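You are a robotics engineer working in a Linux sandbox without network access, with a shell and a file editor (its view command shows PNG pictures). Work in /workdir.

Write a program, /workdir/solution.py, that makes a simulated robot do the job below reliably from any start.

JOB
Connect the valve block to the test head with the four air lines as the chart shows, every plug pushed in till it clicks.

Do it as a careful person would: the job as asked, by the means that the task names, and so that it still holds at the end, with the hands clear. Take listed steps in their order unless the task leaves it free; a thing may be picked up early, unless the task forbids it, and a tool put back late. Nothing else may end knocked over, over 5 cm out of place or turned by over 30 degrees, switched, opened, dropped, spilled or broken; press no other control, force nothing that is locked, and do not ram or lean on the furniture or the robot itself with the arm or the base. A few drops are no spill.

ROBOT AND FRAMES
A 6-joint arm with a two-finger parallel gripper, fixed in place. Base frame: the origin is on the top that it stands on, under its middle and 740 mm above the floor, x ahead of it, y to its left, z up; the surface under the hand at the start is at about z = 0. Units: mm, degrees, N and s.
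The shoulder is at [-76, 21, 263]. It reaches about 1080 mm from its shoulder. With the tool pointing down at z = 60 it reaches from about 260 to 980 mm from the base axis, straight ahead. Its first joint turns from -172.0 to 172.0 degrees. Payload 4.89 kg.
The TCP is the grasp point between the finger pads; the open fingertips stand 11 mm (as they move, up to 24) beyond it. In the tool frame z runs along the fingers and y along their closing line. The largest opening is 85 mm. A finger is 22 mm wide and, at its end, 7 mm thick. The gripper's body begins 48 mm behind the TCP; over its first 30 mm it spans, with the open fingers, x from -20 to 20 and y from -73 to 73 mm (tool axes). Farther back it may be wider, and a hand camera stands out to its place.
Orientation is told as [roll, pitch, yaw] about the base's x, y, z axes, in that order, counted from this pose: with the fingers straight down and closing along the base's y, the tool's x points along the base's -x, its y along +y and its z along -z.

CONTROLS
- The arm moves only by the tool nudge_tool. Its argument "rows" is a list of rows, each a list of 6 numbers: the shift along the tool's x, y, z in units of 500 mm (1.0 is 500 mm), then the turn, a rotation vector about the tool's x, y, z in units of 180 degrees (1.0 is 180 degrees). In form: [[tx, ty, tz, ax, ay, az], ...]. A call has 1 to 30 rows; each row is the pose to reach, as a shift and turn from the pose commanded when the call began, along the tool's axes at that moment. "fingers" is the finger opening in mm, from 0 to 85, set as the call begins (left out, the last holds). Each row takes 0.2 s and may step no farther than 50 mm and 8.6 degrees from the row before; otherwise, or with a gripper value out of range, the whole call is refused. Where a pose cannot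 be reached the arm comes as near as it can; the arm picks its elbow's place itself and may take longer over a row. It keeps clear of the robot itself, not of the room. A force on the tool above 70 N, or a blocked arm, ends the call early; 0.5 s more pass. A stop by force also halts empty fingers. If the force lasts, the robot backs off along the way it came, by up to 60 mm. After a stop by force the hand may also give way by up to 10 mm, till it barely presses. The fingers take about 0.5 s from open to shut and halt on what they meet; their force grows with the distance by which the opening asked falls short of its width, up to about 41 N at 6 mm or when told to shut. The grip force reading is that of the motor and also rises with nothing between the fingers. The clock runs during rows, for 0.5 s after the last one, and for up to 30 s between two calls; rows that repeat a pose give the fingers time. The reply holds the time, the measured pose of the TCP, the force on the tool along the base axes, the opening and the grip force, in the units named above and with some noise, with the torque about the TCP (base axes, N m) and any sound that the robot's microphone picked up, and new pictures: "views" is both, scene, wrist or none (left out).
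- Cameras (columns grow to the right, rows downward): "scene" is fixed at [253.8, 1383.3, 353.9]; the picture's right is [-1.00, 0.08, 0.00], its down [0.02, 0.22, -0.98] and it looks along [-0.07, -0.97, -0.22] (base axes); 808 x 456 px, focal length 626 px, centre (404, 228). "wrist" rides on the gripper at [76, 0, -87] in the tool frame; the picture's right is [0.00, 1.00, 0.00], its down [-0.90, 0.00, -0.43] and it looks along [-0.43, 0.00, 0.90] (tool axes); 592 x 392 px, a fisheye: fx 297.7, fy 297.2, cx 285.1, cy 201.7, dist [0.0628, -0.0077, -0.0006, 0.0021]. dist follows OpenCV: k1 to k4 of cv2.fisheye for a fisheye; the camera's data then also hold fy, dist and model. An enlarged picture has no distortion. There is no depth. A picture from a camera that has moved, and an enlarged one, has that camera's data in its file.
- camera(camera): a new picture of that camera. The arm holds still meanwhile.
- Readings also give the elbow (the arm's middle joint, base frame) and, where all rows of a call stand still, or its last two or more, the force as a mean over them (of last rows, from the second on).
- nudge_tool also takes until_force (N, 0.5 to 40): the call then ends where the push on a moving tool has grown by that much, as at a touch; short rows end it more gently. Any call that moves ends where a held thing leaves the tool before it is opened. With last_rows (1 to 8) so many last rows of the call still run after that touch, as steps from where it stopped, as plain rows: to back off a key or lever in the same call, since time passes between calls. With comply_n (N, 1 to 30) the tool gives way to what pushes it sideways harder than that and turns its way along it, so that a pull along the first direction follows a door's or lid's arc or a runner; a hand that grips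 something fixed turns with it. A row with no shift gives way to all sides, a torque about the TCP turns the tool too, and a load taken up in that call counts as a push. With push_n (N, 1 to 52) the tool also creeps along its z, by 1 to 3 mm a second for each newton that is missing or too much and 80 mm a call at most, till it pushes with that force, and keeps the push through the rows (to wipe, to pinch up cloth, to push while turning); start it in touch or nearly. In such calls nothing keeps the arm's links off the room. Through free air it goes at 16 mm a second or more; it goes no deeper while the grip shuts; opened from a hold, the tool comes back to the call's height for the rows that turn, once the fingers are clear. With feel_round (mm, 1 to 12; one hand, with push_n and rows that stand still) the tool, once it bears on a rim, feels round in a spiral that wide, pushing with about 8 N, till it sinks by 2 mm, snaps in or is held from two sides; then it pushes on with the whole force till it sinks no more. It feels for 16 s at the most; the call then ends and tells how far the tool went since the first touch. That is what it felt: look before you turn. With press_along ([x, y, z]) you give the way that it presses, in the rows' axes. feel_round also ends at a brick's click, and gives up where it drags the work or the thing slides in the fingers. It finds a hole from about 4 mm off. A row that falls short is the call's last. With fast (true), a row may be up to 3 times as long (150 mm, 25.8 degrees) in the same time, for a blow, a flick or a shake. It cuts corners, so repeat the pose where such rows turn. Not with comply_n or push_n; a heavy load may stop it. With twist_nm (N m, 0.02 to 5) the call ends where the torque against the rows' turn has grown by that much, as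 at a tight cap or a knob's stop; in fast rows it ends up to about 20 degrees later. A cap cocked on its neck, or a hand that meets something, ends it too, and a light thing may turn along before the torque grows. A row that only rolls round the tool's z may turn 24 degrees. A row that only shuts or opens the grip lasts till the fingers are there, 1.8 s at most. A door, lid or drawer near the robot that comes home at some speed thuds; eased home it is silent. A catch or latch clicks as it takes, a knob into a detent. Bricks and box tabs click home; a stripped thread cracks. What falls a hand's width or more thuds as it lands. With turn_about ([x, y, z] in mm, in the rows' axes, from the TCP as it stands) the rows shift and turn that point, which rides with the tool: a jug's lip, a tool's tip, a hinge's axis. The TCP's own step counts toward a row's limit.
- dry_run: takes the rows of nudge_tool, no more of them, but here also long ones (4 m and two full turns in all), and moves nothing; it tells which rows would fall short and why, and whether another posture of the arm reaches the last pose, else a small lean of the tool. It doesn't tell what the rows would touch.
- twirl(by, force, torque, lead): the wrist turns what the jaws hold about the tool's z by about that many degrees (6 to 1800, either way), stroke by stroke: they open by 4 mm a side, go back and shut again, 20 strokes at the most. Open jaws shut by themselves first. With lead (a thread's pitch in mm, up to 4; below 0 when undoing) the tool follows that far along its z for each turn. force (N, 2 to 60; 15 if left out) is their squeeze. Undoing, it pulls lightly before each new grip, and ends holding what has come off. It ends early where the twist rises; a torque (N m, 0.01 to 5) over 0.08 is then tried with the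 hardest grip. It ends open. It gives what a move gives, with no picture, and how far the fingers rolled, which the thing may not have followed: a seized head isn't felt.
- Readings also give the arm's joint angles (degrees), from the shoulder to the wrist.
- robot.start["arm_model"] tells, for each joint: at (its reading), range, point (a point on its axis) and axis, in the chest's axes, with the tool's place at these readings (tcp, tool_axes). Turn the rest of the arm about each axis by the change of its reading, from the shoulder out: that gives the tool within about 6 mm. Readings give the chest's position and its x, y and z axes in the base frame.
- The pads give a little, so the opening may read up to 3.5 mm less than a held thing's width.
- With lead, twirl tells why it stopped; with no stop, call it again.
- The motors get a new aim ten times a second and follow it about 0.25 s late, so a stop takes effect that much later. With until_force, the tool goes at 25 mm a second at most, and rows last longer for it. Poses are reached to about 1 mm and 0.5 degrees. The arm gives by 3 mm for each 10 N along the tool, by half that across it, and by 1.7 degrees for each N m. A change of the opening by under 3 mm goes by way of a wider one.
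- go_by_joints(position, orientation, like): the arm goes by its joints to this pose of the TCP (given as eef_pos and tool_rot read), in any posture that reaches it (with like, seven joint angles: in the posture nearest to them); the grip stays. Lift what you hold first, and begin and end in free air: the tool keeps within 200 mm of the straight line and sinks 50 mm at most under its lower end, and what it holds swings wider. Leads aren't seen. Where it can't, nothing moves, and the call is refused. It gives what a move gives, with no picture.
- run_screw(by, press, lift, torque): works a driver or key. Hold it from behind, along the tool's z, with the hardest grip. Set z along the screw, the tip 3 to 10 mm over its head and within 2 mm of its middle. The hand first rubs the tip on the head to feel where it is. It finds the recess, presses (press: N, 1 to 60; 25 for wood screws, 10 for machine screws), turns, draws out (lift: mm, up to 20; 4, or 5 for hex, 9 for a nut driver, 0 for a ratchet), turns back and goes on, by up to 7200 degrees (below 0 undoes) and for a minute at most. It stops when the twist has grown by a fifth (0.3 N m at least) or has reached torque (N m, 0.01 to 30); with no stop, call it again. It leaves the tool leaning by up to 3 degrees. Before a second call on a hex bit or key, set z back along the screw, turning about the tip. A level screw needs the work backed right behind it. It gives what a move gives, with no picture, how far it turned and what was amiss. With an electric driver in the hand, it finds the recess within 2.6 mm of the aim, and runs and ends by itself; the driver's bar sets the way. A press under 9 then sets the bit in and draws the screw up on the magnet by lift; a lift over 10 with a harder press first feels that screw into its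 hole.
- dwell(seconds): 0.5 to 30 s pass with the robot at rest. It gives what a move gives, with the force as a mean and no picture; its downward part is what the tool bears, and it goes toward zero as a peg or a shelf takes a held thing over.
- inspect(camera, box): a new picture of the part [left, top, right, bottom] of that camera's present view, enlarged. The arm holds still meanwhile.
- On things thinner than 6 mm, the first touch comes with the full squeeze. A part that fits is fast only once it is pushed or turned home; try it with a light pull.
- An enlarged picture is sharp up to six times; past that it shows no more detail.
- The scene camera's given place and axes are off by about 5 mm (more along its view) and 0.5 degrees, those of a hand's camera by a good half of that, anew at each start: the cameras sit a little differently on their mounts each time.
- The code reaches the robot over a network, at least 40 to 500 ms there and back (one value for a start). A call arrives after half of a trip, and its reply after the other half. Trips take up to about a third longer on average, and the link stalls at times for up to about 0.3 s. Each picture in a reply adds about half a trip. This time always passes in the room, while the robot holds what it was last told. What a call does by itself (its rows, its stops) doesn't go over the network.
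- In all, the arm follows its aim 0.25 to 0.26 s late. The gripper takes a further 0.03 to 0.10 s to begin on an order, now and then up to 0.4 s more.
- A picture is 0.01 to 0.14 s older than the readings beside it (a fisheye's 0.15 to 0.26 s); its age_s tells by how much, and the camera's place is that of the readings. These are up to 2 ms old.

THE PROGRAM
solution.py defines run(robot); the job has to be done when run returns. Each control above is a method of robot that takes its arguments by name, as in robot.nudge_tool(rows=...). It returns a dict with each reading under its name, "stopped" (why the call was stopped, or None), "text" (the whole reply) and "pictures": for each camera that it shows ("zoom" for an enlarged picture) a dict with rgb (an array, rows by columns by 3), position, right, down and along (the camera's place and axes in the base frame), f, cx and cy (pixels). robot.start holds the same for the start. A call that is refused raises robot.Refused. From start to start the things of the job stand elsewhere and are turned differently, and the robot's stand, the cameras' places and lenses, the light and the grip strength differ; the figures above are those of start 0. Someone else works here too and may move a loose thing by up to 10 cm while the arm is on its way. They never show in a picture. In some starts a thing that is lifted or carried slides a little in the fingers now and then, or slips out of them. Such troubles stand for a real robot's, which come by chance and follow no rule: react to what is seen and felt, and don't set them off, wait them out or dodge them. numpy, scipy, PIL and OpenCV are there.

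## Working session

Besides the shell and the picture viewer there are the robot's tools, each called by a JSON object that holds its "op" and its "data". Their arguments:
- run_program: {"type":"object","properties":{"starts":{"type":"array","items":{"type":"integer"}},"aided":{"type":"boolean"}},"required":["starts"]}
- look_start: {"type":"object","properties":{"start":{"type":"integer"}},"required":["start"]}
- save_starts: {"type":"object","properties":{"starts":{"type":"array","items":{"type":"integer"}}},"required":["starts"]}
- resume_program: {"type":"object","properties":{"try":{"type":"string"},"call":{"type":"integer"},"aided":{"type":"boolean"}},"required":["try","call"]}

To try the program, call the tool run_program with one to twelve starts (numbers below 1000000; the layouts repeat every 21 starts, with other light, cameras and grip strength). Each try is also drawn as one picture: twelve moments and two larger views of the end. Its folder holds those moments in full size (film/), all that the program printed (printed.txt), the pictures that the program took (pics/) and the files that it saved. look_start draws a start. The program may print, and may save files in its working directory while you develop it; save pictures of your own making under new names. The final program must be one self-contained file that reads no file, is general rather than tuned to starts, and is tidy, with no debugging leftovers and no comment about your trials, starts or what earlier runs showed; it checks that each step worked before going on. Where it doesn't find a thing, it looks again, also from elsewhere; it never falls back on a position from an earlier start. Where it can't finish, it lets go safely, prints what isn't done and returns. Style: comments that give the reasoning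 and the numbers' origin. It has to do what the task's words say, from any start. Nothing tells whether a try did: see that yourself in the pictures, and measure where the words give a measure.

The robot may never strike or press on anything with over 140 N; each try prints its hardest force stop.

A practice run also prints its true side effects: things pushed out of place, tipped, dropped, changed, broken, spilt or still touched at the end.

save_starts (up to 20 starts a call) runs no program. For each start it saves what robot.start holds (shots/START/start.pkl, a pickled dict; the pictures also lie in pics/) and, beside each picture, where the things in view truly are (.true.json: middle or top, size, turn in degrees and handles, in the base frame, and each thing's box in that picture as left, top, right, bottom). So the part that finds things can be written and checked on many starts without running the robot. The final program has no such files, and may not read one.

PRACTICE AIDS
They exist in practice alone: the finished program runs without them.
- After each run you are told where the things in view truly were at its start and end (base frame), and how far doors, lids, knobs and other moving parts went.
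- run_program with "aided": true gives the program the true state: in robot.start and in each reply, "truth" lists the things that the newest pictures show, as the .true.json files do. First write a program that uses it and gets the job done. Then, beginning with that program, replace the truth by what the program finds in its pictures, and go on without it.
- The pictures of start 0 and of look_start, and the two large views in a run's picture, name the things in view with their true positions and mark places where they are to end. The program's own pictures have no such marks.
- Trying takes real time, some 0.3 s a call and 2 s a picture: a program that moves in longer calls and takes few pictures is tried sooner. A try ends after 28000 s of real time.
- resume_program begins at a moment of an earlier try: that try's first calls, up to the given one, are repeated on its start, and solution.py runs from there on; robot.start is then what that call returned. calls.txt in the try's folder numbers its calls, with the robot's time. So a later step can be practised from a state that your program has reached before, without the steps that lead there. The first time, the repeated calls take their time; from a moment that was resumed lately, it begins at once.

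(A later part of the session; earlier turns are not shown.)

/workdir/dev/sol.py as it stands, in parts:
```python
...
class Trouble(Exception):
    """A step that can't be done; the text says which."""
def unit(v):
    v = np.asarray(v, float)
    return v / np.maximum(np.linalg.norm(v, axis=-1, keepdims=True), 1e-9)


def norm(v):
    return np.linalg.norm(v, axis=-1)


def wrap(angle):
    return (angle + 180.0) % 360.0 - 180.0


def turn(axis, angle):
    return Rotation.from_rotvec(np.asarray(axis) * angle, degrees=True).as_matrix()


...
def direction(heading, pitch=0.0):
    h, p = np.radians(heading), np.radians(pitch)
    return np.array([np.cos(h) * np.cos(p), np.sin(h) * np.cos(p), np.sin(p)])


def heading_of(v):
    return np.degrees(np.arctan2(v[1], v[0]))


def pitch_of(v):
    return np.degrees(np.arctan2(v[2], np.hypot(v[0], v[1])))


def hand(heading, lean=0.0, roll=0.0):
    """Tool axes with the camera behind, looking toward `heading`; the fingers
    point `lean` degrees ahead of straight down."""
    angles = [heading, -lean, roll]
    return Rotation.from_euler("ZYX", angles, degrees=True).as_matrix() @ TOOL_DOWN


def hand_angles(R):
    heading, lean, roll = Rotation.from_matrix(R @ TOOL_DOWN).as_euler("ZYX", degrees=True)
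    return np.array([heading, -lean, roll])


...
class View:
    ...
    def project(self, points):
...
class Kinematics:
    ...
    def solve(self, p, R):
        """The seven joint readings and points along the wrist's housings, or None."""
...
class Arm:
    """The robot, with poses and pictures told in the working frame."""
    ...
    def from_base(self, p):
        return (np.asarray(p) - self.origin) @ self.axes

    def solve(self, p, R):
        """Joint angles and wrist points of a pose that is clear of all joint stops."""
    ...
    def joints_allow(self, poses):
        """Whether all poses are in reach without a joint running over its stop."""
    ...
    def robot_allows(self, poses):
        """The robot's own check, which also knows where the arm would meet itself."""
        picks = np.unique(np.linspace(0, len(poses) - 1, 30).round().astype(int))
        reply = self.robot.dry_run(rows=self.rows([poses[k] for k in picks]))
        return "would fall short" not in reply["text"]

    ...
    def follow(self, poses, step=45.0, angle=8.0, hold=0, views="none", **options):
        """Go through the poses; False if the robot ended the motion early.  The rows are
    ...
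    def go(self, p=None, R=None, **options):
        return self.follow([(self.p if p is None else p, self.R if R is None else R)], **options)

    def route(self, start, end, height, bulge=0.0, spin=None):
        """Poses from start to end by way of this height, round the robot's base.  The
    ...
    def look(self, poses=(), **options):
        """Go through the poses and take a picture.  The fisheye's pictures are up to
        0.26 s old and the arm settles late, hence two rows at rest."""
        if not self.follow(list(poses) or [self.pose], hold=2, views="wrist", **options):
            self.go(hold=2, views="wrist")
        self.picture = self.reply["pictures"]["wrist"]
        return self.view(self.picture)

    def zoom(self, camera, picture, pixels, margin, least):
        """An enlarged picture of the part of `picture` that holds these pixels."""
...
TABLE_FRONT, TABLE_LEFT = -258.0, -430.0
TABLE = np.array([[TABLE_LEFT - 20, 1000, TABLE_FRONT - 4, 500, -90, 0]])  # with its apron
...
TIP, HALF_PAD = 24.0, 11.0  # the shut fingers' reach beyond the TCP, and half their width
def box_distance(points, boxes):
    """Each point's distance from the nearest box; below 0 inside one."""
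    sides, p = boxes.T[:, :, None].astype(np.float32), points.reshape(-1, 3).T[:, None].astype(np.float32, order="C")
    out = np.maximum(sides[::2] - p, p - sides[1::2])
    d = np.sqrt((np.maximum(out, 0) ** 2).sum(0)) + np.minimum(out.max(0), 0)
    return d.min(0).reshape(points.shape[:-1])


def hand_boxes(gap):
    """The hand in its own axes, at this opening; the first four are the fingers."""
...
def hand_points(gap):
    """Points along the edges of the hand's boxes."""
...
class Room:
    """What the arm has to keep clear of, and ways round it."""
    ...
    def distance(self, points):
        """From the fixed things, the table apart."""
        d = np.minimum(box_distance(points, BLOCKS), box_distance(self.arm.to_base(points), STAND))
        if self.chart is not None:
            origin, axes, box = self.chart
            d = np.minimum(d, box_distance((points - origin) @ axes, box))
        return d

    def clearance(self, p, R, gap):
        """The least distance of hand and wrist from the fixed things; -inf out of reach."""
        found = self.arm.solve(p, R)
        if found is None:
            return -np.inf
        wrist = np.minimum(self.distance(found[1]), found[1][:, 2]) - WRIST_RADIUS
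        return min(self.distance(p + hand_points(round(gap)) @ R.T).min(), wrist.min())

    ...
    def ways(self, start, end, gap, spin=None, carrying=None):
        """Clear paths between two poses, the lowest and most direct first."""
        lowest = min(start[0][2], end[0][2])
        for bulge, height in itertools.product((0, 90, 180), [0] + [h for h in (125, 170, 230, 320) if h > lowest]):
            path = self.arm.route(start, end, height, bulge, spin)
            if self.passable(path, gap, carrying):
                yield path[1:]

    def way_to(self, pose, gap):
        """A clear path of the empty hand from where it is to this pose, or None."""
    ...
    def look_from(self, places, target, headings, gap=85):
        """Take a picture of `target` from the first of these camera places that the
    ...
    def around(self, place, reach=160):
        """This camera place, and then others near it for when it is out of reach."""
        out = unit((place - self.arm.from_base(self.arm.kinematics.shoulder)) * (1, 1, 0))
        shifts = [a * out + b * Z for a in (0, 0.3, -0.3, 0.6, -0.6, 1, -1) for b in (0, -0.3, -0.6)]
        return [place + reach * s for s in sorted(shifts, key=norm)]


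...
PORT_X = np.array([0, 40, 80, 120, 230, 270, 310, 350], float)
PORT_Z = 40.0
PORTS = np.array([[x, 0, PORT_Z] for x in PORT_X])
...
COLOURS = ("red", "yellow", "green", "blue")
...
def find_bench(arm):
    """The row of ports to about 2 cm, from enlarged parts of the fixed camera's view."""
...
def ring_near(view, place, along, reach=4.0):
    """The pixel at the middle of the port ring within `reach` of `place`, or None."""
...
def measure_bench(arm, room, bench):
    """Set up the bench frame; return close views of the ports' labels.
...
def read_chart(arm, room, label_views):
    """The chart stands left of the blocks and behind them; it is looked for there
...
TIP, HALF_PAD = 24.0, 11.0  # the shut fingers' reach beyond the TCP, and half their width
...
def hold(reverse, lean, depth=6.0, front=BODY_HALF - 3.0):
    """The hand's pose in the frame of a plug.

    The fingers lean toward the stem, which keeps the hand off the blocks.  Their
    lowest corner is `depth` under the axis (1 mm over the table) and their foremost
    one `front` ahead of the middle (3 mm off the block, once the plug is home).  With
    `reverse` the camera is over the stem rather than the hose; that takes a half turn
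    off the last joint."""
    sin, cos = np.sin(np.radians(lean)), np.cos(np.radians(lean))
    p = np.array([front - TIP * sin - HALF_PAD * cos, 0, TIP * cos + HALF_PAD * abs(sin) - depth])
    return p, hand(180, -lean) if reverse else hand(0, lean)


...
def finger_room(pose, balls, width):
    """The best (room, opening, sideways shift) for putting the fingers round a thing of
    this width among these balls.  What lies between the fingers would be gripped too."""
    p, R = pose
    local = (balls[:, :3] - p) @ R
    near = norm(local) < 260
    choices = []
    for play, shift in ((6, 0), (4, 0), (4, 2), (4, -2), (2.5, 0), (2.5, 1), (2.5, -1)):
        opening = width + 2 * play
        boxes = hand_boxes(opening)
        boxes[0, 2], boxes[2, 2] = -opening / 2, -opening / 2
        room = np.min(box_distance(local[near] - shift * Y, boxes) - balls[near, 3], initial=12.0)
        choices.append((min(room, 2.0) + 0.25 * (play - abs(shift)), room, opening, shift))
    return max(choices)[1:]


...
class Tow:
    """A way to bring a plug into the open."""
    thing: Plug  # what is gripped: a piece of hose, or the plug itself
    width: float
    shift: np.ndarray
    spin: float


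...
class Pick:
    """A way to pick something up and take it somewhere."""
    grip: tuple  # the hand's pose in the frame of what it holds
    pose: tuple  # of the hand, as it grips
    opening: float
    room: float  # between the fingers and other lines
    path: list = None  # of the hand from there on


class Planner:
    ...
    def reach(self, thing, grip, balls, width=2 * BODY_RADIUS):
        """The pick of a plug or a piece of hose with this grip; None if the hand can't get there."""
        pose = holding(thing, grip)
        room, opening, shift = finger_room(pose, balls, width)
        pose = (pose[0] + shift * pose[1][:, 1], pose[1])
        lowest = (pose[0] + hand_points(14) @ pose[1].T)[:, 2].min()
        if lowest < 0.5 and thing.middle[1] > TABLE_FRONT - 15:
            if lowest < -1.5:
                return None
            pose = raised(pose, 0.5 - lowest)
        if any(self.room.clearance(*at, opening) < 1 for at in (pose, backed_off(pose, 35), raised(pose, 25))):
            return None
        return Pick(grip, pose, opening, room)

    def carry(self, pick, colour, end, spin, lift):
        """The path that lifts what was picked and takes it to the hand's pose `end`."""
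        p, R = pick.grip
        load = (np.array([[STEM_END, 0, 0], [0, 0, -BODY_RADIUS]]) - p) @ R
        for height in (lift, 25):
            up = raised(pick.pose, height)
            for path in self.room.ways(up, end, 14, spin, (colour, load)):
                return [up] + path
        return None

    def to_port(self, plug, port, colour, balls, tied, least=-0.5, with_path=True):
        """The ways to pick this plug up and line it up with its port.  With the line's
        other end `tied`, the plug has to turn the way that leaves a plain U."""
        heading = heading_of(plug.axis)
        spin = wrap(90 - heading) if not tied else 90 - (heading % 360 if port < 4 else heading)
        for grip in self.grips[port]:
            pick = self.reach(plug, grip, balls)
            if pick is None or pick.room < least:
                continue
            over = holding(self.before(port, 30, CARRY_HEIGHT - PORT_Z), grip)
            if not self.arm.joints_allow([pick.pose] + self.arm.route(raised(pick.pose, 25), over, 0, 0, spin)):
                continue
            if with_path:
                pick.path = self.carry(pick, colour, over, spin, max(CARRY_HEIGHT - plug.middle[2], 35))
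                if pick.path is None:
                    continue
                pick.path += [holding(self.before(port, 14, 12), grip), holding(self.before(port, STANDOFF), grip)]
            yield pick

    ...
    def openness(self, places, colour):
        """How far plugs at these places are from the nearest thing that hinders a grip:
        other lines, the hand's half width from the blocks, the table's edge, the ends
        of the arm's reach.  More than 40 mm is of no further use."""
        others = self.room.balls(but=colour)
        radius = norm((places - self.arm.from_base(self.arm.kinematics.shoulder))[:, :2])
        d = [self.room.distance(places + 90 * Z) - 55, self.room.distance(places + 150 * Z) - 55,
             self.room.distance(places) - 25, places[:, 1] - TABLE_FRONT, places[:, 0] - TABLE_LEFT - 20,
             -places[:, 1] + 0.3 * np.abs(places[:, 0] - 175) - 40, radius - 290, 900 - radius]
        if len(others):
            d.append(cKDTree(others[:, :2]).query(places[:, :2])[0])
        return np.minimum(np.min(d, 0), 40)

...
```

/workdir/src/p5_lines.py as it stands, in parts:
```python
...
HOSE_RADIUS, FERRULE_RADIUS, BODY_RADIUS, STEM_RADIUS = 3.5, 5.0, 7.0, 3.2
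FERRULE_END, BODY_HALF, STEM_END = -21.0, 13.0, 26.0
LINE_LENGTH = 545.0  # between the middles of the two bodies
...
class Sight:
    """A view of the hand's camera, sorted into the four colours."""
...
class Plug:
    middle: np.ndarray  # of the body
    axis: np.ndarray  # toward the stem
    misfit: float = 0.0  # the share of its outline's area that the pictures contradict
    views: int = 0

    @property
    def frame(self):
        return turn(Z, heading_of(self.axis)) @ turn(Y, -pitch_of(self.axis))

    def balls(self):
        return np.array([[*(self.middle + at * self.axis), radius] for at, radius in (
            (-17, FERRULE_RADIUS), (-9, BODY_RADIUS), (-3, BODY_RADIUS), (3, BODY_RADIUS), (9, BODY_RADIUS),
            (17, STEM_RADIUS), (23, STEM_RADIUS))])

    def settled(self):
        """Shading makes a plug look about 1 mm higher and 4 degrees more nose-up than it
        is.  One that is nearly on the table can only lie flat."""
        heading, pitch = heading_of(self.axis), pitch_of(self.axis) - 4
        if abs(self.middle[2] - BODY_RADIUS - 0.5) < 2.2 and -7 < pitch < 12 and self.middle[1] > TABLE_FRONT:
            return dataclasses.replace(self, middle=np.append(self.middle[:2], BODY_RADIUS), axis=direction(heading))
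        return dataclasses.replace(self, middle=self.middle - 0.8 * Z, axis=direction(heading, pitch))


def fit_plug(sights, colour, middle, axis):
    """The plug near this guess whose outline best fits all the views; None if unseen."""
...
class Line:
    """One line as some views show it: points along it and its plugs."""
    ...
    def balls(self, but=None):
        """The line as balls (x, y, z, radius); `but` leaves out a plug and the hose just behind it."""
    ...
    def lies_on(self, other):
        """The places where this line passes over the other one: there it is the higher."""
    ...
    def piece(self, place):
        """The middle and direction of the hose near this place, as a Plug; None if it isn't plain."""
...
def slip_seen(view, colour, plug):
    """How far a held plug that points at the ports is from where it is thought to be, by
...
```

View /workdir/dev/a.png

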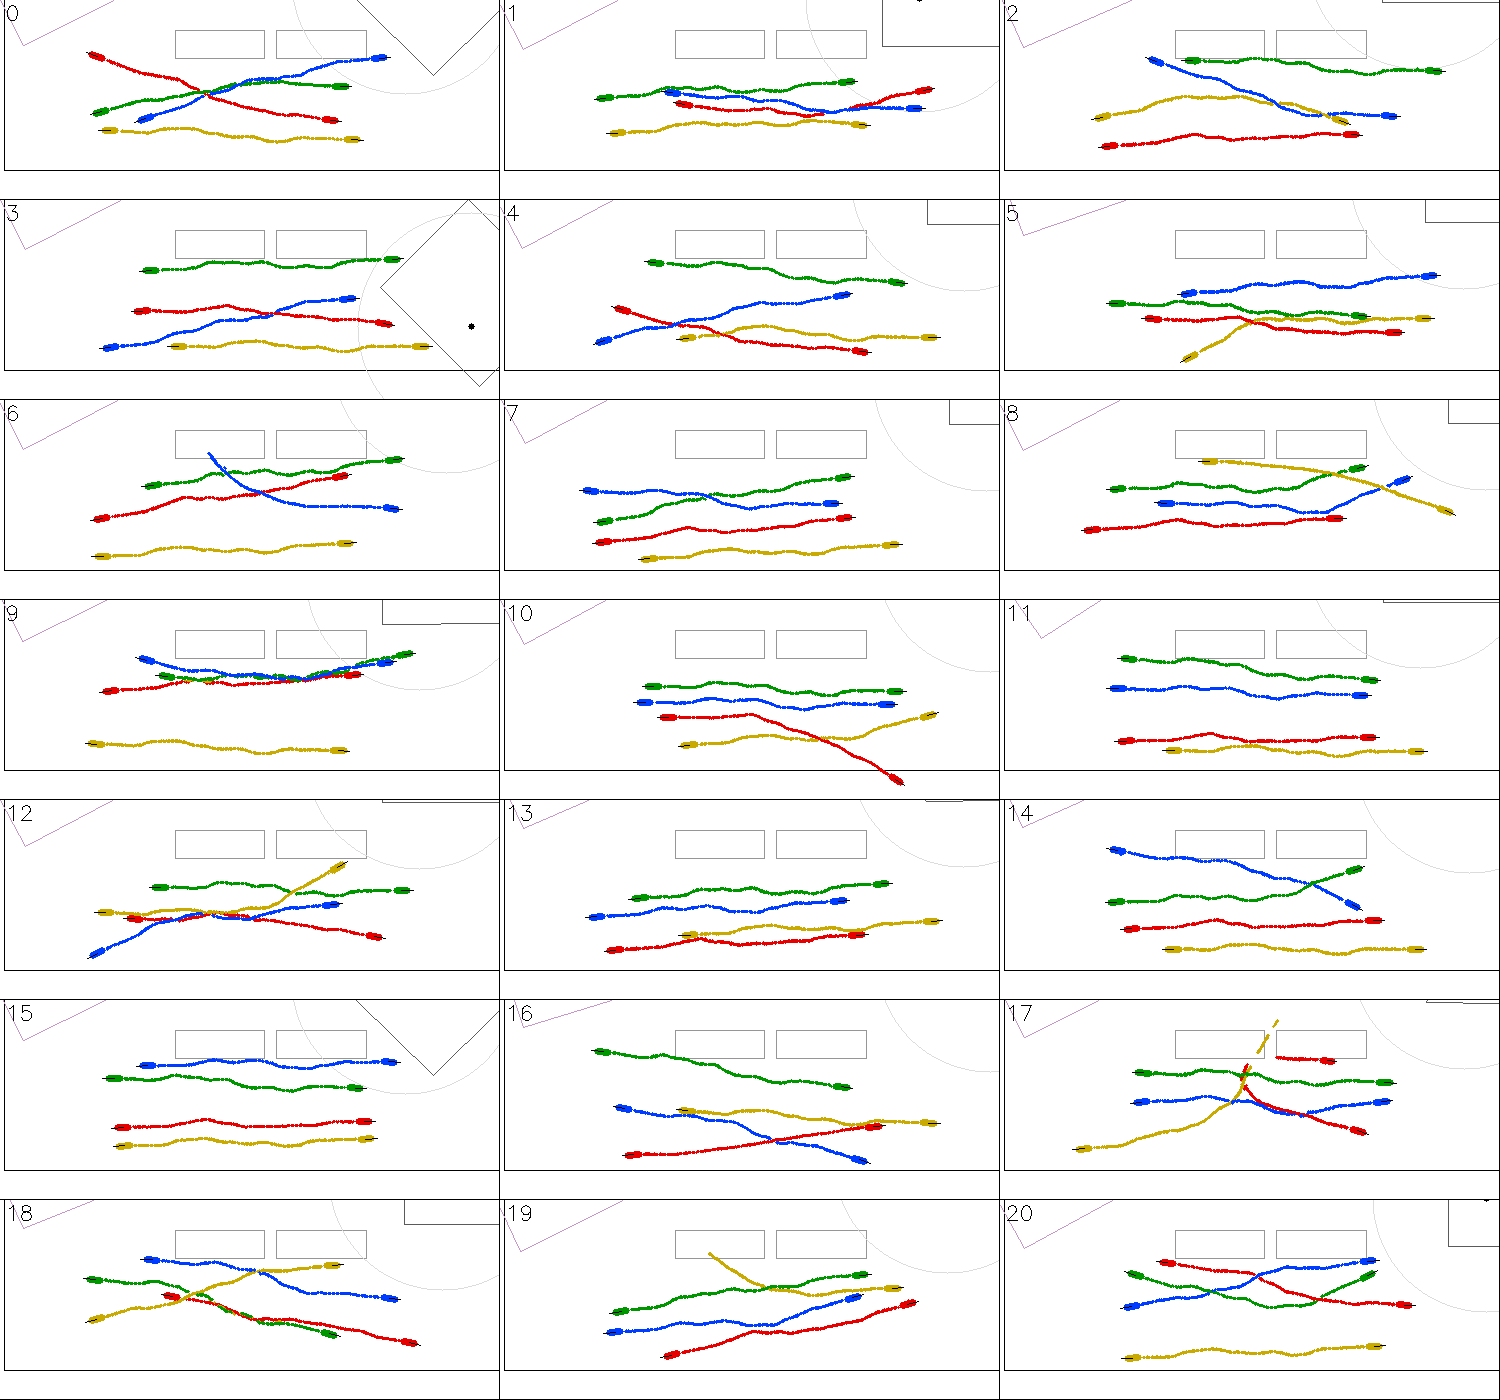

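View /workdir/start0/pics/000_scene.png

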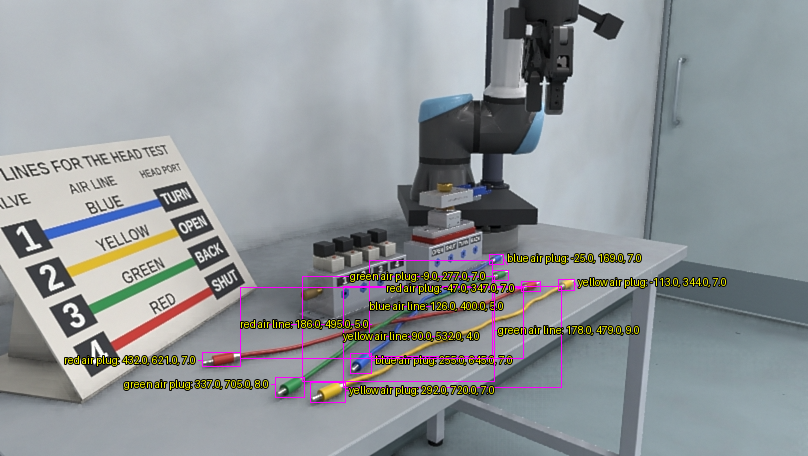

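```bash
cd /workdir; mkdir -p bak/src_v2; cp src/*.py bak/src_v2/
python - <<'E'
import re
p='src/p5_lines.py'; s=open(p).read()
s=s.replace('''    views: int = 0

    @property
    def frame(self):
        return turn(Z, heading_of(self.axis)) @ turn(Y, -pitch_of(self.axis))
''','''    views: int = 0
    roll: float = 0.0  # about its axis, which only matters to a hand that holds it

    @property
    def frame(self):
        angles = [heading_of(self.axis), -pitch_of(self.axis), self.roll]
        return Rotation.from_euler("ZYX", angles, degrees=True).as_matrix()
''')
open(p,'w').write(s)
E
cat > src/p6_grips.py <<'E'


# ---------------------------------------------------------------- where to grip

# Depths of a stem's tip in its port: lined up in front of it, and pushed home.
LINED_UP, HOME = -22.0, STEM_END - BODY_HALF
CARRY_HEIGHT = 75.0  # of a carried plug: over the lines that are plugged in
PLUG_WIDTH, HOSE_WIDTH, RELEASE = 2 * BODY_RADIUS, 2 * HOSE_RADIUS, 26.0


def at_depth(port, depth, lift=0.0, roll=0.0):
    """A plug in line with the port, its tip this far inside it."""
    return Plug(PORTS[port] + (depth - STEM_END) * Y + lift * Z, Y, roll=roll)


def in_mouth(plug, port):
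    """Whether the plug's stem sticks in this port, home or not."""
    off = plug.middle + STEM_END * plug.axis - PORTS[port]
    return norm(off[::2]) < 10 and off[1] > -2 and plug.axis[1] > 0.8


def hold(reverse, lean, depth=6.0, front=BODY_HALF - 3.0):
    """The hand's pose in the frame of a plug.

    The fingers lean toward the stem, which keeps the hand off the blocks.  Their
    lowest corner is `depth` under the axis (1 mm over the table) and their foremost
    one `front` ahead of the middle (3 mm off the block, once the plug is home).  With
    `reverse` the camera is over the stem rather than the hose; that takes a half turn
    off the last joint."""
    sin, cos = np.sin(np.radians(lean)), np.cos(np.radians(lean))
    p = np.array([front - TIP * sin - HALF_PAD * cos, 0, TIP * cos + HALF_PAD * abs(sin) - depth])
    return p, hand(180, -lean) if reverse else hand(0, lean)


def holding(plug, grip):
    frame = plug.frame
    return plug.middle + frame @ grip[0], frame @ grip[1]


def backed_off(pose, by):
    return pose[0] - by * pose[1][:, 2], pose[1]


def raised(pose, by):
    return pose[0] + by * Z, pose[1]


def finger_room(pose, balls, width):
    """The best (room, opening, sideways shift) for putting the fingers round a thing of
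    this width among these balls.  What lies between the fingers would be gripped too."""
    p, R = pose
    local = (balls[:, :3] - p) @ R
    near = norm(local[:, :2]) < np.maximum(50, 45 - local[:, 2])
    choices = []
    for play, shift in ((6, 0), (4, 0), (4, 2), (4, -2), (2.5, 0), (2.5, 1), (2.5, -1)):
        opening = width + 2 * play
        boxes = hand_boxes(opening)
        boxes[0, 2], boxes[2, 2] = -opening / 2, -opening / 2
        room = np.min(box_distance(local[near] - shift * Y, boxes) - balls[near, 3], initial=12.0)
        choices.append((min(room, 2.0) + 0.25 * (play - abs(shift)), room, opening, shift))
    return max(choices)[1:]


def towed(course, held, shifts, spins, tied):
    """Where a line comes to lie if it is gripped at course[held], moved by each of these
    shifts, turned by each of these angles and let go: 15 points along it for each move.

    The hose is a springy rod that rubs on the table, except near the fingers, which lift
    it.  Its stiffness outweighs friction over about 80 mm.  Each step of the move is
    the least sum of bending and rubbing, found by reweighted least squares."""
    n, moves = 15, len(shifts)
    at = np.linspace(0, len(course) - 1, n)
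    start = np.interp(at, np.arange(len(course)), course[:, 0] + 1j * course[:, 1])
    lengths, pivot = np.abs(np.diff(start)), course[held, 0] + 1j * course[held, 1]
    pinned = np.argsort(np.abs(at - held))[:2]
    # The unknowns are the first point's x and y and the links' headings.
    x = np.tile([start[0].real, start[0].imag, *np.unwrap(np.angle(np.diff(start)))], (moves, 1))
    bend = np.diff(np.eye(n + 1)[2:], axis=0)
    stiffness = 80.0 ** 3 / (LINE_LENGTH / (n - 1)) ** 2 * bend.T @ bend
    friction = np.array([2.5] + [1] * (n - 2) + [2.5])  # plugs are heavier than hose
    points, slid = np.tile(start, (moves, 1)), np.full((moves, n), 8.0)
    for t in (*np.linspace(0, 1, 8)[1:], None, None):
        aims, fixed = points.copy(), np.zeros(n, bool)
        fixed[-2:] = tied
        if t is not None:
            fixed[pinned] = True
            aims[:, pinned] = (pivot + t * (shifts @ (1, 1j, 0)))[:, None] + np.outer(
                np.exp(1j * np.radians(t * spins)), start[pinned] - pivot)
        rubbing = friction * np.where((t is not None) & (np.abs(at - held) < 11), 0.02, 1)
        for _ in range(3):
            links = lengths * np.exp(1j * x[:, 2:])
            slopes = np.concatenate([np.broadcast_to([1, 1j], (moves, n, 2)),
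                                     1j * links[:, None] * np.tri(n, n - 1, -1)], 2)
            weighed = slopes.conj().swapaxes(1, 2) * np.where(fixed, 30.0, rubbing / slid)[:, None]
            x += np.linalg.solve((weighed @ slopes).real + stiffness,
                                 (weighed @ (aims - points)[..., None]).real - stiffness @ x[..., None])[..., 0]
            points = np.cumsum(np.column_stack([x[:, :2] @ (1, 1j), lengths * np.exp(1j * x[:, 2:])]), 1)
            slid = np.maximum(np.abs(points - aims), 0.7)
    return np.stack([points.real, points.imag, np.full(points.shape, BODY_RADIUS)], -1)


@dataclasses.dataclass
class Task:
    """One end of a line and the port that it has to go into."""
    line: Line
    port: int
    plug: Plug  # None if it isn't seen
    course: np.ndarray  # of the line, from this end
    tied: bool  # whether the other end is plugged in


@dataclasses.dataclass
class Tow:
    """A way to bring a plug into the open."""
    thing: Plug  # what is gripped: a piece of hose, or the plug itself
    width: float
    balls: np.ndarray  # what lies round it
    lift: float
    shift: np.ndarray = None
    spin: float = 0.0


@dataclasses.dataclass
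class Pick:
    """A way to pick something up and take it somewhere."""
    grip: tuple  # the hand's pose in the frame of what it holds
    pose: tuple  # of the hand, as it grips
    opening: float
    room: float  # between the fingers and other lines
    path: list = None  # of the hand from there on


class Planner:
    def __init__(self, room):
        self.room, self.arm = room, room.arm
        self.grips = [self.grips_for(port) for port in range(8)]

    def fits(self, port, grip, roll):
        """Whether hand and wrist stay clear of the blocks on the way into this port, even
        if a plug that slides in the fingers lets them go 4 mm too far."""
        p, R = holding(at_depth(port, HOME, roll=roll), grip)
        body = hand_points(RELEASE)[hand_points(RELEASE)[:, 2] < -15]
        return (self.room.clearance(p, R, RELEASE) > 1 and self.room.distance(p + 4 * Y + body @ R.T).min() > 5
                and self.room.clearance(*backed_off((p, R), 45), RELEASE) > 5
                and all(self.room.clearance(*holding(at_depth(port, -30, lift, roll), grip), 14) > 5
                        for lift in (0, CARRY_HEIGHT - PORT_Z)))

    def grips_for(self, port):
        """(grip, roll) for this port, the most upright first: of either kind, the most
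        upright one that fits and one that leans 10 degrees more."""
        found = []
        for reverse, lean, roll in sorted(itertools.product((False, True), range(18, 43, 4), (0, 12, -12, 24, -24)),
                                          key=lambda c: 6 * c[0] + c[1] + 0.5 * abs(c[2])):
            leans = [other for kind, other, _ in found if kind == reverse]
            if (not leans or (len(leans) == 1 and lean >= leans[0] + 10)) and self.fits(port, hold(reverse, lean), roll):
                found.append((reverse, lean, roll))
        return [(hold(reverse, lean), roll) for reverse, lean, roll in found]

    def reach(self, thing, grip, balls, width, least):
        """The pick of a plug or a piece of hose with this grip; None if the hand can't get
        there, or if the fingers would have less than `least` room."""
        pose = holding(thing, grip)
        if self.arm.solve(*pose) is None:
            return None
        room, opening, shift = finger_room(pose, balls, width)
        over = box_distance(pose[0] + hand_points(14) @ pose[1].T, TABLE).min()
        if room < least or over < -1.5:
            return None
        pose = raised((pose[0] + shift * pose[1][:, 1], pose[1]), max(0.5 - over, 0))
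        if any(self.room.clearance(*at, opening) < 1 for at in (pose, backed_off(pose, 35), raised(pose, 25))):
            return None
        return Pick(grip, pose, opening, room)

    def turnable(self, pick, end, spin):
        """Whether the joints let the hand go from the pick to the pose `end`, turning by `spin`."""
        return self.arm.joints_allow([pick.pose] + self.arm.route(raised(pick.pose, 25), end, 0, 0, spin))

    def carry(self, pick, colour, end, spin, lift):
        """The path that lifts what was picked and takes it to the hand's pose `end`."""
        p, R = pick.grip
        load = (np.array([[STEM_END, 0, 0], [0, 0, -BODY_RADIUS]]) - p) @ R
        for height in (lift, 25):
            up = raised(pick.pose, height)
            for path in self.room.ways(up, end, 14, spin, (colour, load)):
                return [up] + path
        return None

    def to_port(self, task, plug, balls, least, with_path=True):
        """The ways to pick this plug up and line it up with its port.  With the line's
        other end plugged in, the plug has to turn the way that leaves a plain U."""
        port, heading = task.port, heading_of(plug.axis)
        spin = wrap(90 - heading) if not task.tied else 90 - (heading % 360 if port < 4 else heading)
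        for grip, roll in self.grips[port]:
            lined_up = holding(at_depth(port, LINED_UP, roll=roll), grip)
            if in_mouth(plug, port):
                pick = self.reach(dataclasses.replace(plug, roll=roll), grip, balls, PLUG_WIDTH, least - 2)
                if pick is not None:
                    yield dataclasses.replace(pick, path=[(pick.pose[0] - 16 * Y, pick.pose[1]), lined_up])
                continue
            pick = self.reach(plug, grip, balls, PLUG_WIDTH, least)
            over = holding(at_depth(port, -30, CARRY_HEIGHT - PORT_Z, roll), grip)
            if pick is None or not self.turnable(pick, over, spin):
                continue
            if with_path:
                pick.path = self.carry(pick, task.line.colour, over, spin, max(CARRY_HEIGHT - plug.middle[2], 35))
                if pick.path is None:
                    continue
                pick.path += [raised(lined_up, 12), lined_up]
            yield pick

    def tow_picks(self, tow, least):
        """The ways to grip what is to be towed.  A plug can also be held by its upper half
        alone: then the fingers end just over any hoses that lie against it."""
        upright, is_plug = -pitch_of(tow.thing.axis), tow.width == PLUG_WIDTH
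        depth = 6.0 if is_plug or tow.thing.middle[2] > 18 else 3.0
        choices = [(lean, depth, least) for lean in dict.fromkeys((round(upright / 2), round(upright), 22, -22))]
        for (lean, depth, least), reverse in itertools.product(choices + [(0, 1.0, least - 2)] * is_plug, (False, True)):
            grip = hold(reverse, lean, depth, HALF_PAD + 8 * np.sin(np.radians(lean)))
            pick = self.reach(tow.thing, grip, tow.balls, tow.width, least)
            if pick is not None:
                yield pick

    def to_drop(self, tow, picks, colour, with_path=True):
        """Those of the picks with which the thing can be put down again, just over other lines."""
        goal = Plug((tow.thing.middle + tow.shift) * (1, 1, 0) + 19 * Z, direction(heading_of(tow.thing.axis) + tow.spin))
        for pick in picks:
            down = holding(goal, pick.grip)
            over = raised(down, max(22, 0.6 * tow.lift))
            if (self.room.clearance(*down, RELEASE) < 8 or finger_room(down, self.room.balls(but=colour), 14)[0] < 0
                    or not self.turnable(pick, over, tow.spin)):
                continue
            path = self.carry(pick, colour, over, tow.spin, tow.lift) if with_path else []
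            if path is not None:
                yield dataclasses.replace(pick, path=path + [down])

    def openness(self, places, others=()):
        """How far plugs at these places are from the nearest thing that hinders a grip:
        the hand's half width from the blocks, the table's edges, the ends of the arm's
        reach, other lines.  More than 40 mm is of no further use."""
        x, y = places[..., 0], places[..., 1]
        radius = norm((places - self.arm.from_base(self.arm.kinematics.shoulder))[..., :2])
        d = [self.room.distance(places + 90 * Z) - 55, self.room.distance(places + 150 * Z) - 55,
             self.room.distance(places) - 25, y - TABLE_FRONT - 10, x - TABLE_LEFT - 20,
             0.3 * np.abs(x - 175) - y - 40, radius - 290, 900 - radius]
        if len(others):
            d.append(cKDTree(others[:, :2]).query(places[..., :2])[0])
        return np.minimum(np.min(d, 0), 40)

    def tow_spots(self, task, least):
        """(place along the course, tow, picks) for the three spots nearest to the plug
        where the line can be gripped, and for the farthest one."""
        line, course, spots = task.line, task.course, []
        others, whole = self.room.balls(but=line.colour), line.balls()
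        for k in (0, *range(5, 45 if task.tied else 52, 2)):
            thing = line.piece(course[k]) if k else task.plug
            if thing is None or abs(pitch_of(thing.axis)) > 50 or (spots and k < spots[-1][0] + 4):
                continue
            if k:
                own = whole[norm(whole[:, :3] - course[k - 4:k + 5, None]).min(0) > 9]
            # An end that lies over the blocks or hangs off the table needs more lift.
            top = course[:k + 1 if task.tied else None, 2]
            lift = max(35 if top.min() > -5 else 70, top.max() + 30 - thing.middle[2])
            tow = Tow(thing, HOSE_WIDTH if k else PLUG_WIDTH, np.concatenate([others, own if k else line.balls(but=thing)]), lift)
            picks = list(self.tow_picks(tow, least))
            if picks:
                spots.append((k, tow, picks))
        return spots[:3] + spots[3:][-1:]

    def tows(self, task, least, chance):
        """(tow, pick) for moves that promise to leave the plug where it can be picked,
        the best first.  chance(n) gives n numbers that are added to their scores."""
        course, colour = task.course, task.line.colour
        others = self.room.balls(but=colour)
        moves = np.array([(length, heading, spin) for length in (0, 45, 80, 125, 180, 250)
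                          for heading in range(0, 360, 20 if length else 360) for spin in (0, -30, 30, -60, 60)])
        options = []
        for k, tow, picks in self.tow_spots(task, least):
            shifts = np.array([length * direction(heading) for length, heading, _ in moves])
            goals = (tow.thing.middle + shifts) * (1, 1, 0) + BODY_RADIUS * Z
            fine = (self.openness(goals) > -10) & (goals[:, 1] > np.clip(course[k, 1], TABLE_FRONT + 30, TABLE_FRONT + 70))
            if task.tied:  # the plug and the bend behind it take up some of the length
                fine &= norm(goals - course[-1] + 50 * Y) < LINE_LENGTH - 10 * k - 85
            if not fine.any():
                continue
            shifts, spins = shifts[fine], moves[fine, 2]
            after = towed(course, k, shifts, spins, task.tied)
            # A free plug is best; a free piece of hose near it at least allows a better tow.
            gain = (self.openness(after, others) - np.append(0, 30 + 4 * np.arange(14))).max(1)
            # The line pushes others ahead of it, and one that falls off the table is lost.
            edge = np.minimum(after[..., 1] - TABLE_FRONT - 25, after[..., 0] - TABLE_LEFT)
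            risk = 0.2 * np.maximum(25 - edge, 0).sum(1) + 5 * (self.room.distance(after[:, :-2]) < 0).sum(1)
            score = gain - risk - 0.4 * k - 0.05 * norm(shifts) - 0.1 * np.abs(spins) + chance(len(spins))
            options += [(score[j], dataclasses.replace(tow, shift=shifts[j], spin=spins[j]), picks, after[j])
                        for j in np.argsort(-score)[:15]]
        options.sort(key=lambda option: -option[0])
        for sure in (True, False):  # a tow that gets the plug only part of the way comes second
            for score, tow, picks, after in options:
                plug = Plug(after[0], unit(after[0] - after[1]))
                if sure and (score < options[0][0] - 25 or not any(self.to_port(task, plug, others, 1.0, False))):
                    continue
                for pick in itertools.islice(self.to_drop(tow, picks, colour, False), 1):
                    tow.after, tow.score, tow.sure = after, score, sure  # DEV
                    yield tow, pick
E
cat > src/p7_job.py <<'E'


# ---------------------------------------------------------------- the job

PORT_NAMES = ([f"valve port {k}" for k in range(1, 5)]
              + [f"the head's {place} port" for place in ("first", "second", "third", "fourth")])
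# Camera places and aims that show the bench in front of the blocks and behind them.
SURVEY = (((-40, -250, 380), (-40, -100, 0)), ((150, 20, 400), (150, -10, 0)), ((340, -250, 380), (340, -100, 0)))
# A port draws in a stem that is up to 1.6 mm off.  The fingers centre a plug sideways,
# so after a miss its height is the first thing to doubt.  Offsets (x, z) to try:
SEARCH = ((0, 0), (0, -2.2), (0, 2.2), (0, -4.4), (0, 4.4), (2, 0), (-2, 0), (2, -2.2), (-2, -2.2), (2, 2.2), (-2, 2.2))
MOST_STEPS = 60


class Job:
    def __init__(self, robot):
        self.arm = Arm(robot)
        self.room = Room(self.arm)
        self.planner = None
        self.wiring = {}  # colour: (valve port, head port)
        self.seated = set()  # ports whose plug has clicked and is still home
        self.lines = {}
        self.efforts = [0] * 8  # steps taken for each port
        self.misses = [0] * 8  # failed grips and pushes since its line was last moved
        self.random = np.random.default_rng(0)

    def prepare(self):
        bench = find_bench(self.arm)
        if bench is None:
            raise Trouble("the ports aren't in the fixed camera's view")
        labels = measure_bench(self.arm, self.room, bench)
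        self.wiring = read_chart(self.arm, self.room, labels)
        self.planner = Planner(self.room)

    # ---- looking

    def sight(self, places, target, headings):
        view = self.room.look_from(places, target, headings)
        return [] if view is None else [Sight(view, self.room, self.arm.pose, 85)]

    def sights_of(self, target, headings):
        """Two views from near by, far enough apart to tell heights."""
        sights, ahead, side = [], direction(headings[0]), direction(headings[0] + 90)
        side = side * np.sign((self.arm.p - target) @ side + 1e-6)
        for sign in (1, -1):
            places = [target + height * (Z + sign * across * side - back * ahead) for height in (190, 260, 340)
                      for across, back in ((0.3, 0.15), (0.05, 0.15), (0.55, 0.15), (0.3, 0.6), (-0.2, 0.6))]
            places = [p for p in places if all(norm(unit(p - target) - unit(s.view.pos - target)) > 0.33 for s in sights)]
            sights += self.sight(places, target, headings)
        return sights

    def ends(self, line):
        """The line's known ends as (place, plug): those that are plugged in first, with no
        plug, then the loose plugs.  Failing these, the farthest point of its hose."""
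        homes = [at_depth(port, HOME).middle for port in self.wiring[line.colour] if port in self.seated]
        plugs = [plug for plug in line.plugs if all(norm(plug.middle - home) > 20 for home in homes)]
        ends = [(home, None) for home in homes] + [(plug.middle, plug) for plug in plugs]
        return ends or [(line.points[norm(line.points - line.points.mean(0)).argmax()], None)]

    def survey(self):
        """Find all lines.  Where a plug is missing, look at the place where its hose ends."""
        sights = []
        for place, target in SURVEY[::1 if self.arm.p[0] < 150 else -1]:
            place = place + self.random.uniform(-30, 30, 3)  # what one survey misses, the next may see
            sights += self.sight(self.room.around(place), target, (90, 270))
        self.note_lines([Line(sights, colour, self.room) for colour in COLOURS])
        for colour, line in list(self.lines.items()):
            ends = self.ends(line)
            if len(ends) == 1:
                end = line.course(ends[0][0])[-2]
                more = self.sights_of(np.append(end[:2], max(end[2], 0)), (90, 270, 180, 0))
                self.note_lines([Line(sights + more, colour, self.room)])

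    def note_lines(self, lines):
        self.lines.update({line.colour: line for line in lines})
        self.lines = {colour: line for colour, line in self.lines.items() if len(line.points)}
        self.room.lines = {colour: line.balls() for colour, line in self.lines.items()}

    def look_closely(self, colour, thing, width, balls, heading):
        """A plug or a piece of hose measured from near by, and what lies round it; None if
        it isn't there any more."""
        sights = self.sights_of(thing.middle, (heading, heading + 40, heading - 40))
        if len(sights) < 2:
            return None
        close = {c: Line(sights, c, self.room, near=thing.middle) for c in COLOURS}
        if width == PLUG_WIDTH:
            found = next((plug for plug in close[colour].plugs if norm(plug.middle - thing.middle) < 15), None)
        else:
            found = close.pop(colour).piece(thing.middle)
        if found is None:
            return None
        if width == HOSE_WIDTH:
            found.axis *= np.sign(found.axis @ thing.axis)
        # What the survey showed still counts, less its error of about 2 mm.
        return found, np.concatenate([balls - (0, 0, 0, 2)] + [line.balls(but=found) for line in close.values()])

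    def check_ports(self):
        """Look at the plugs that have clicked, and strike off any that are no longer home."""
        self.arm.heard.clear()
        for block in (range(4), range(4, 8)):
            doubtful = self.seated.intersection(block)
            for headings in ((90, 60, 120), (140, 40, 180)):
                sights = self.sights_of(PORTS[block].mean(0) - 30 * Y, headings) if doubtful else []
                for colour, ports in self.wiring.items():
                    for port in doubtful.intersection(ports):
                        home = at_depth(port, HOME)
                        plug = fit_plug(sights, colour, home.middle, home.axis)
                        seen = plug is not None and plug.misfit < 0.3
                        empty = any(ring_near(sight.view, PORTS[port], X) is not None for sight in sights)
                        # Pictures tell a plug's depth to about a mm; one that is loose stands 3 mm out or more.
                        if home.middle[1] - plug.middle[1] > 3 if seen else empty:
                            print(f"the {colour} plug has come out of {PORT_NAMES[port]}")
                            self.seated.remove(port)
                        if seen or empty:
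                            doubtful.remove(port)

    # ---- choosing

    def balls_round(self, task):
        return np.concatenate([self.room.balls(but=task.line.colour), task.line.balls(but=task.plug)])

    def least_room(self, task):
        """Fingers that brush a hose push it aside, but after a miss they are given more room."""
        return -0.5 + 1.5 * min(self.misses[task.port], 2)

    def rough_pick(self, task):
        """A pick that looks possible in the survey's pictures, or None."""
        if task.plug is None or self.misses[task.port] >= 3:
            return None
        return next(self.planner.to_port(task, task.plug, self.balls_round(task), self.least_room(task) - 1, False), None)

    def tasks(self):
        """What could be done next, the most pressing first.

        A loose line is easily pushed off the table by the others, so all lines are tied
        to the head before any valve end goes in, those near the front edge first.  The
        head comes first as a hose pushes its free end along, and the room is on the left."""
        tasks = []
        for colour, line in self.lines.items():
            ports = [port for port in self.wiring[colour] if port not in self.seated]
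            ends = self.ends(line)[:2]
            course = line.course(*(place for place, _ in ends))
            sides = [(ends[1][1] if len(ends) == 2 else None, course[::-1]), (ends[0][1], course)][:len(ports)]
            sides.sort(key=lambda side: 2 * side[1][0, 0] - side[1][5, 0])
            for port, (plug, course) in zip(ports, sides):
                task = Task(line, port, plug, course, len(ports) == 1)
                cost = 30 * self.efforts[port] + 50 * (self.rough_pick(task) is None)
                if task.tied:
                    cost += 300
                else:
                    cost += min(course[:, 1].min() - TABLE_FRONT, 110) + 150 * (port < 4)
                # A line that lies on this one would be dragged along.
                cost += 30 * sum(any(norm(place - course[0]) < 200 for place in other.lies_on(line))
                                 for other in self.lines.values() if other is not line)
                # Hoses run from the ports toward the other block: they cover what lies there.
                cost += 0.15 * abs(PORT_X[port] - 175) - 30 * (-20 < course[0, 0] < 350 and course[0, 1] > -170)
                tasks.append((cost, task))
        return [task for _, task in sorted(tasks, key=lambda pair: pair[0])]

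    # ---- handling

    def grip(self, picks, width):
        """Grip by the first of these picks that the arm can get to.  Returns the pick; False
        if the fingers don't get hold of a thing this wide; None if the arm gets to none."""
        arm = self.arm
        for pick in picks:
            way = self.room.way_to(backed_off(pick.pose, 35), pick.opening)
            if way is None or not arm.robot_allows(way + [pick.pose] + pick.path):
                continue
            if arm.follow(way, fingers=pick.opening) and arm.go(*backed_off(pick.pose, 17)):
                arm.go(*pick.pose, step=5.0, until_force=5)
                if norm(arm.p - pick.pose[0]) < 2.5:
                    arm.go(fingers=0, hold=2)
                    if self.holds(width):
                        return pick
            self.let_go(pick.opening)
            return False
        return None

    def holds(self, width):
        return width - 3.5 < self.arm.gap < width + 1.5

    def let_go(self, opening=RELEASE):
        self.arm.go(fingers=max(opening, self.arm.gap), hold=2)
        self.arm.go(*backed_off(self.arm.pose, 45))

    def tip_in_hand(self, colour, plug, port):
        """The place of the held plug's tip in the tool's axes, from a picture of it in front
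        of its port; `plug` tells how it was gripped.  None if no plug of this colour is there."""
        arm = self.arm
        view = arm.look()
        held = Plug(arm.p + arm.R @ plug.middle, arm.R @ plug.axis)
        pixels = view.project([held.middle - 25 * Y, PORTS[port], held.middle + 12 * X, held.middle - 12 * X])
        seen = slip_seen(arm.view(arm.zoom("wrist", arm.picture, pixels, 12, 100)), colour, held)
        if seen is None:
            return None
        # The shaded edge reads 0.9 mm short, give or take 0.6.  A plug slides along its
        # axis (some 4 mm) more readily than it sits too high or low (1.5 mm).
        slip, across = seen[0] + 0.9, seen[1]
        share = across * (0, 4.0 ** 2, 1.5 ** 2)
        return plug.middle + STEM_END * plug.axis + (abs(slip) > 1.5) * slip * share / (share @ across) @ arm.R

    def push_in(self, port, tip, R):
        """Push the held plug into its port; True once it has clicked.  `tip` is its tip in
        the tool's axes, R the hand's orientation."""
        arm = self.arm

        def place(depth):
            return PORTS[port] + aside + depth * Y - R @ tip

        def depth():
            return (arm.p + arm.R @ tip)[1]

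        def push(force):
            """The arm gives by about 3 mm, so it aims that much beyond home."""
            heard = len(arm.heard)
            arm.go(place(HOME + 4), R, step=1.0, until_force=force, hold=2)
            return any("snap" in sound for sound in arm.heard[heard:])

        aside = np.zeros(3)
        arm.go(place(-9), R)
        for x, z in SEARCH:
            aside = x * X + z * Z
            if not (arm.go(place(-3), R, step=10.0) and self.holds(PLUG_WIDTH)):
                break
            # The latch takes 9 to 13 N; over 20 N the plug slides in the fingers.
            if push(13) or (depth() > 2 and push(20)):
                return True
            if depth() > 7:  # it has slid back, and the fingers meet the block first: take it farther back
                arm.go(arm.p - 1.0 * Y, R)
                arm.go(fingers=PLUG_WIDTH + 5, hold=2)
                arm.go(arm.p - 5 * Y, R)
                arm.go(fingers=0, hold=2)
                if self.holds(PLUG_WIDTH) and push(20):
                    return True
            arm.go(place(-5), R, step=5.0)
        arm.go(place(LINED_UP), R, step=10.0)
        return False

    def connect(self, task):
        """Pick the plug up and push it in; None if it turns out that it can't be gripped."""
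        arm, colour, port = self.arm, task.line.colour, task.port
        pick = self.rough_pick(task)
        if pick is None:
            return None
        seen = self.look_closely(colour, task.plug, PLUG_WIDTH, self.balls_round(task), hand_angles(pick.pose[1])[0])
        pick = seen and self.grip(self.planner.to_port(task, *seen, self.least_room(task)), PLUG_WIDTH)
        if not pick:
            return None if seen and pick is None else False
        # The fingers centre the plug between them.
        plug = Plug((seen[0].middle - arm.p) @ arm.R * (1, 0, 1), unit(seen[0].axis @ arm.R * (1, 0, 1)))
        if arm.follow(pick.path, step=20.0):
            tip = self.tip_in_hand(colour, plug, port)
            if tip is not None and self.push_in(port, tip, pick.path[-1][1]):
                self.seated.add(port)
                print(f"the {colour} plug has clicked into {PORT_NAMES[port]}")
            elif self.holds(PLUG_WIDTH):  # let go here, the hose would spring away
                arm.follow(pick.path[::-1] + [raised(pick.pose, 10)], step=20.0)
        self.let_go()
        return port in self.seated

    def tow(self, task):
        """Bring a plug into the open; None if no way is found.  The more steps it has taken
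        already, the more freely the way is chosen."""
        colour, least, tried = task.line.colour, self.least_room(task), []
        freedom = 6.0 * max(self.efforts[task.port] - 1, 0)
        for tow, pick in self.planner.tows(task, least + 0.5, lambda n: freedom * self.random.random(n)):
            if len(tried) >= 3:
                break
            if any(tow.thing is thing for thing in tried) or not any(self.planner.to_drop(tow, [pick], colour)):
                continue
            tried.append(tow.thing)
            seen = self.look_closely(colour, tow.thing, tow.width, tow.balls, hand_angles(pick.pose[1])[0])
            if seen is None:
                continue
            self.dev_tow(task, tow)  # DEV
            tow = dataclasses.replace(tow, thing=seen[0], balls=seen[1])
            pick = self.grip(self.planner.to_drop(tow, self.planner.tow_picks(tow, least), colour), tow.width)
            if pick:
                # Seated plugs come out at 9 N, so the tow ends where the hose snags.
                if not self.arm.follow(pick.path, step=20.0, until_force=9) and self.holds(tow.width):
                    self.arm.go(*raised(pick.pose, 12), step=20.0, until_force=9)
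                self.let_go(pick.opening)
                print(f"the {colour} line has been moved to free its plug")
            if pick is not None:
                return bool(pick)
        return None

    def step(self):
        """Work on the most pressing task that can be worked on; False if there is none."""
        for task in self.tasks():
            done = self.connect(task)
            if done is None:
                done = self.tow(task)
                if done:
                    self.misses[task.port] = 0
            self.efforts[task.port] += 1
            self.misses[task.port] += done is False
            if done is not None:
                return True
        return False

    def work(self):
        idle = 0
        for _ in range(MOST_STEPS):
            # A plug that comes out pops.
            if len(self.seated) == 8 or any("pop" in sound for sound in self.arm.heard):
                self.check_ports()
            if len(self.seated) == 8:
                return
            self.survey()
            if any(len(self.ends(line)) > 2 for line in self.lines.values()):
                self.check_ports()
            idle = 0 if self.step() else idle + 1
            if idle >= 4:
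                raise Trouble("no plug is left that can be gripped")
        raise Trouble("too many steps have failed")

    def withdraw(self):
        """Let go of whatever is held, and leave the hand high over the bench."""
        if self.arm.gap < RELEASE:
            self.let_go()
        if self.arm.p[2] < 150:
            self.arm.go(self.arm.p + (150 - self.arm.p[2]) * Z)

    def report(self):
        if not self.wiring:
            print("not done: no line is connected")
        for colour, ports in self.wiring.items():
            for port in set(ports) - self.seated:
                print(f"not done: the {colour} line isn't in {PORT_NAMES[port]}")
        if len(self.seated) == 8:
            print("all four lines are connected as the chart shows")


def run(robot):
    job = Job(robot)
    try:
        job.prepare()
        job.work()
    except (Trouble, robot.Refused) as trouble:
        print(f"stopped: {trouble}")
    job.withdraw()
    job.report()
E
cat dev/m4.py
```

```text
from m2 import *
import sol
ims=[]
for s in (map(int,sys.argv[1:]) if len(sys.argv)>1 else range(21)):
    d,room,S=setup(s); room.margin=15
    job=object.__new__(Job); job.arm=d['arm']; job.room=room; job.seated=set(); job.wiring={'red': (3, 5), 'green': (2, 7), 'yellow': (1, 4), 'blue': (0, 6)}
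    job.ports=np.array([[x,0,41.] for x in PORT_X]); job.planner=Planner(room,job.ports)
    job.lines={c:Line(S,c,room) for c in COLOURS}; job.note_lines(); t=time.time(); out=[]; im=canvas()
    for c,L in job.lines.items():
        for p in L.points: cv2.circle(im,top(p),0,RGB[c],-1)
        for P in L.plugs: cv2.line(im,top(P.middle-13*P.axis),top(P.middle+26*P.axis),RGB[c],4)
    first=True
    for c,plug,port in job.tasks():
        P=list(job.picks(c,plug,port,job.balls_round(job.lines[c],plug),least=-1.5))
        out.append(f"{c}:"+','.join(f"{hand_angles(p.grip[1])[1]:.0f}/{p.room:.1f}" for p in P))
        if not P and first:
            first=False
            r=next(job.planner.tows(job.lines[c],plug,port,None,np.zeros),None)
            if r:
                tow,pick,_,A=r; out.append(f'[tow {tow.thing.middle.round()} by {tow.shift.round()[:2]} {tow.spin}]')
                cv2.arrowedLine(im,top(tow.thing.middle),top(tow.thing.middle+tow.shift),(0,0,0),1); cv2.arrowedLine(im,top(A.middle-13*A.axis),top(A.middle+26*A.axis),(255,0,255),2)
            else: out.append('[NO TOW]')
    cv2.circle(im,top(job.arm.from_base((60,0,0))),20,(0,0,0)); cv2.putText(im,str(s),(5,20),0,.7,(0,0,0)); ims.append(im[:320,100:])
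    print(s,' '.join(out),round(time.time()-t,1))
sheet(ims[:12],'dev/a.png',3,.8)
```

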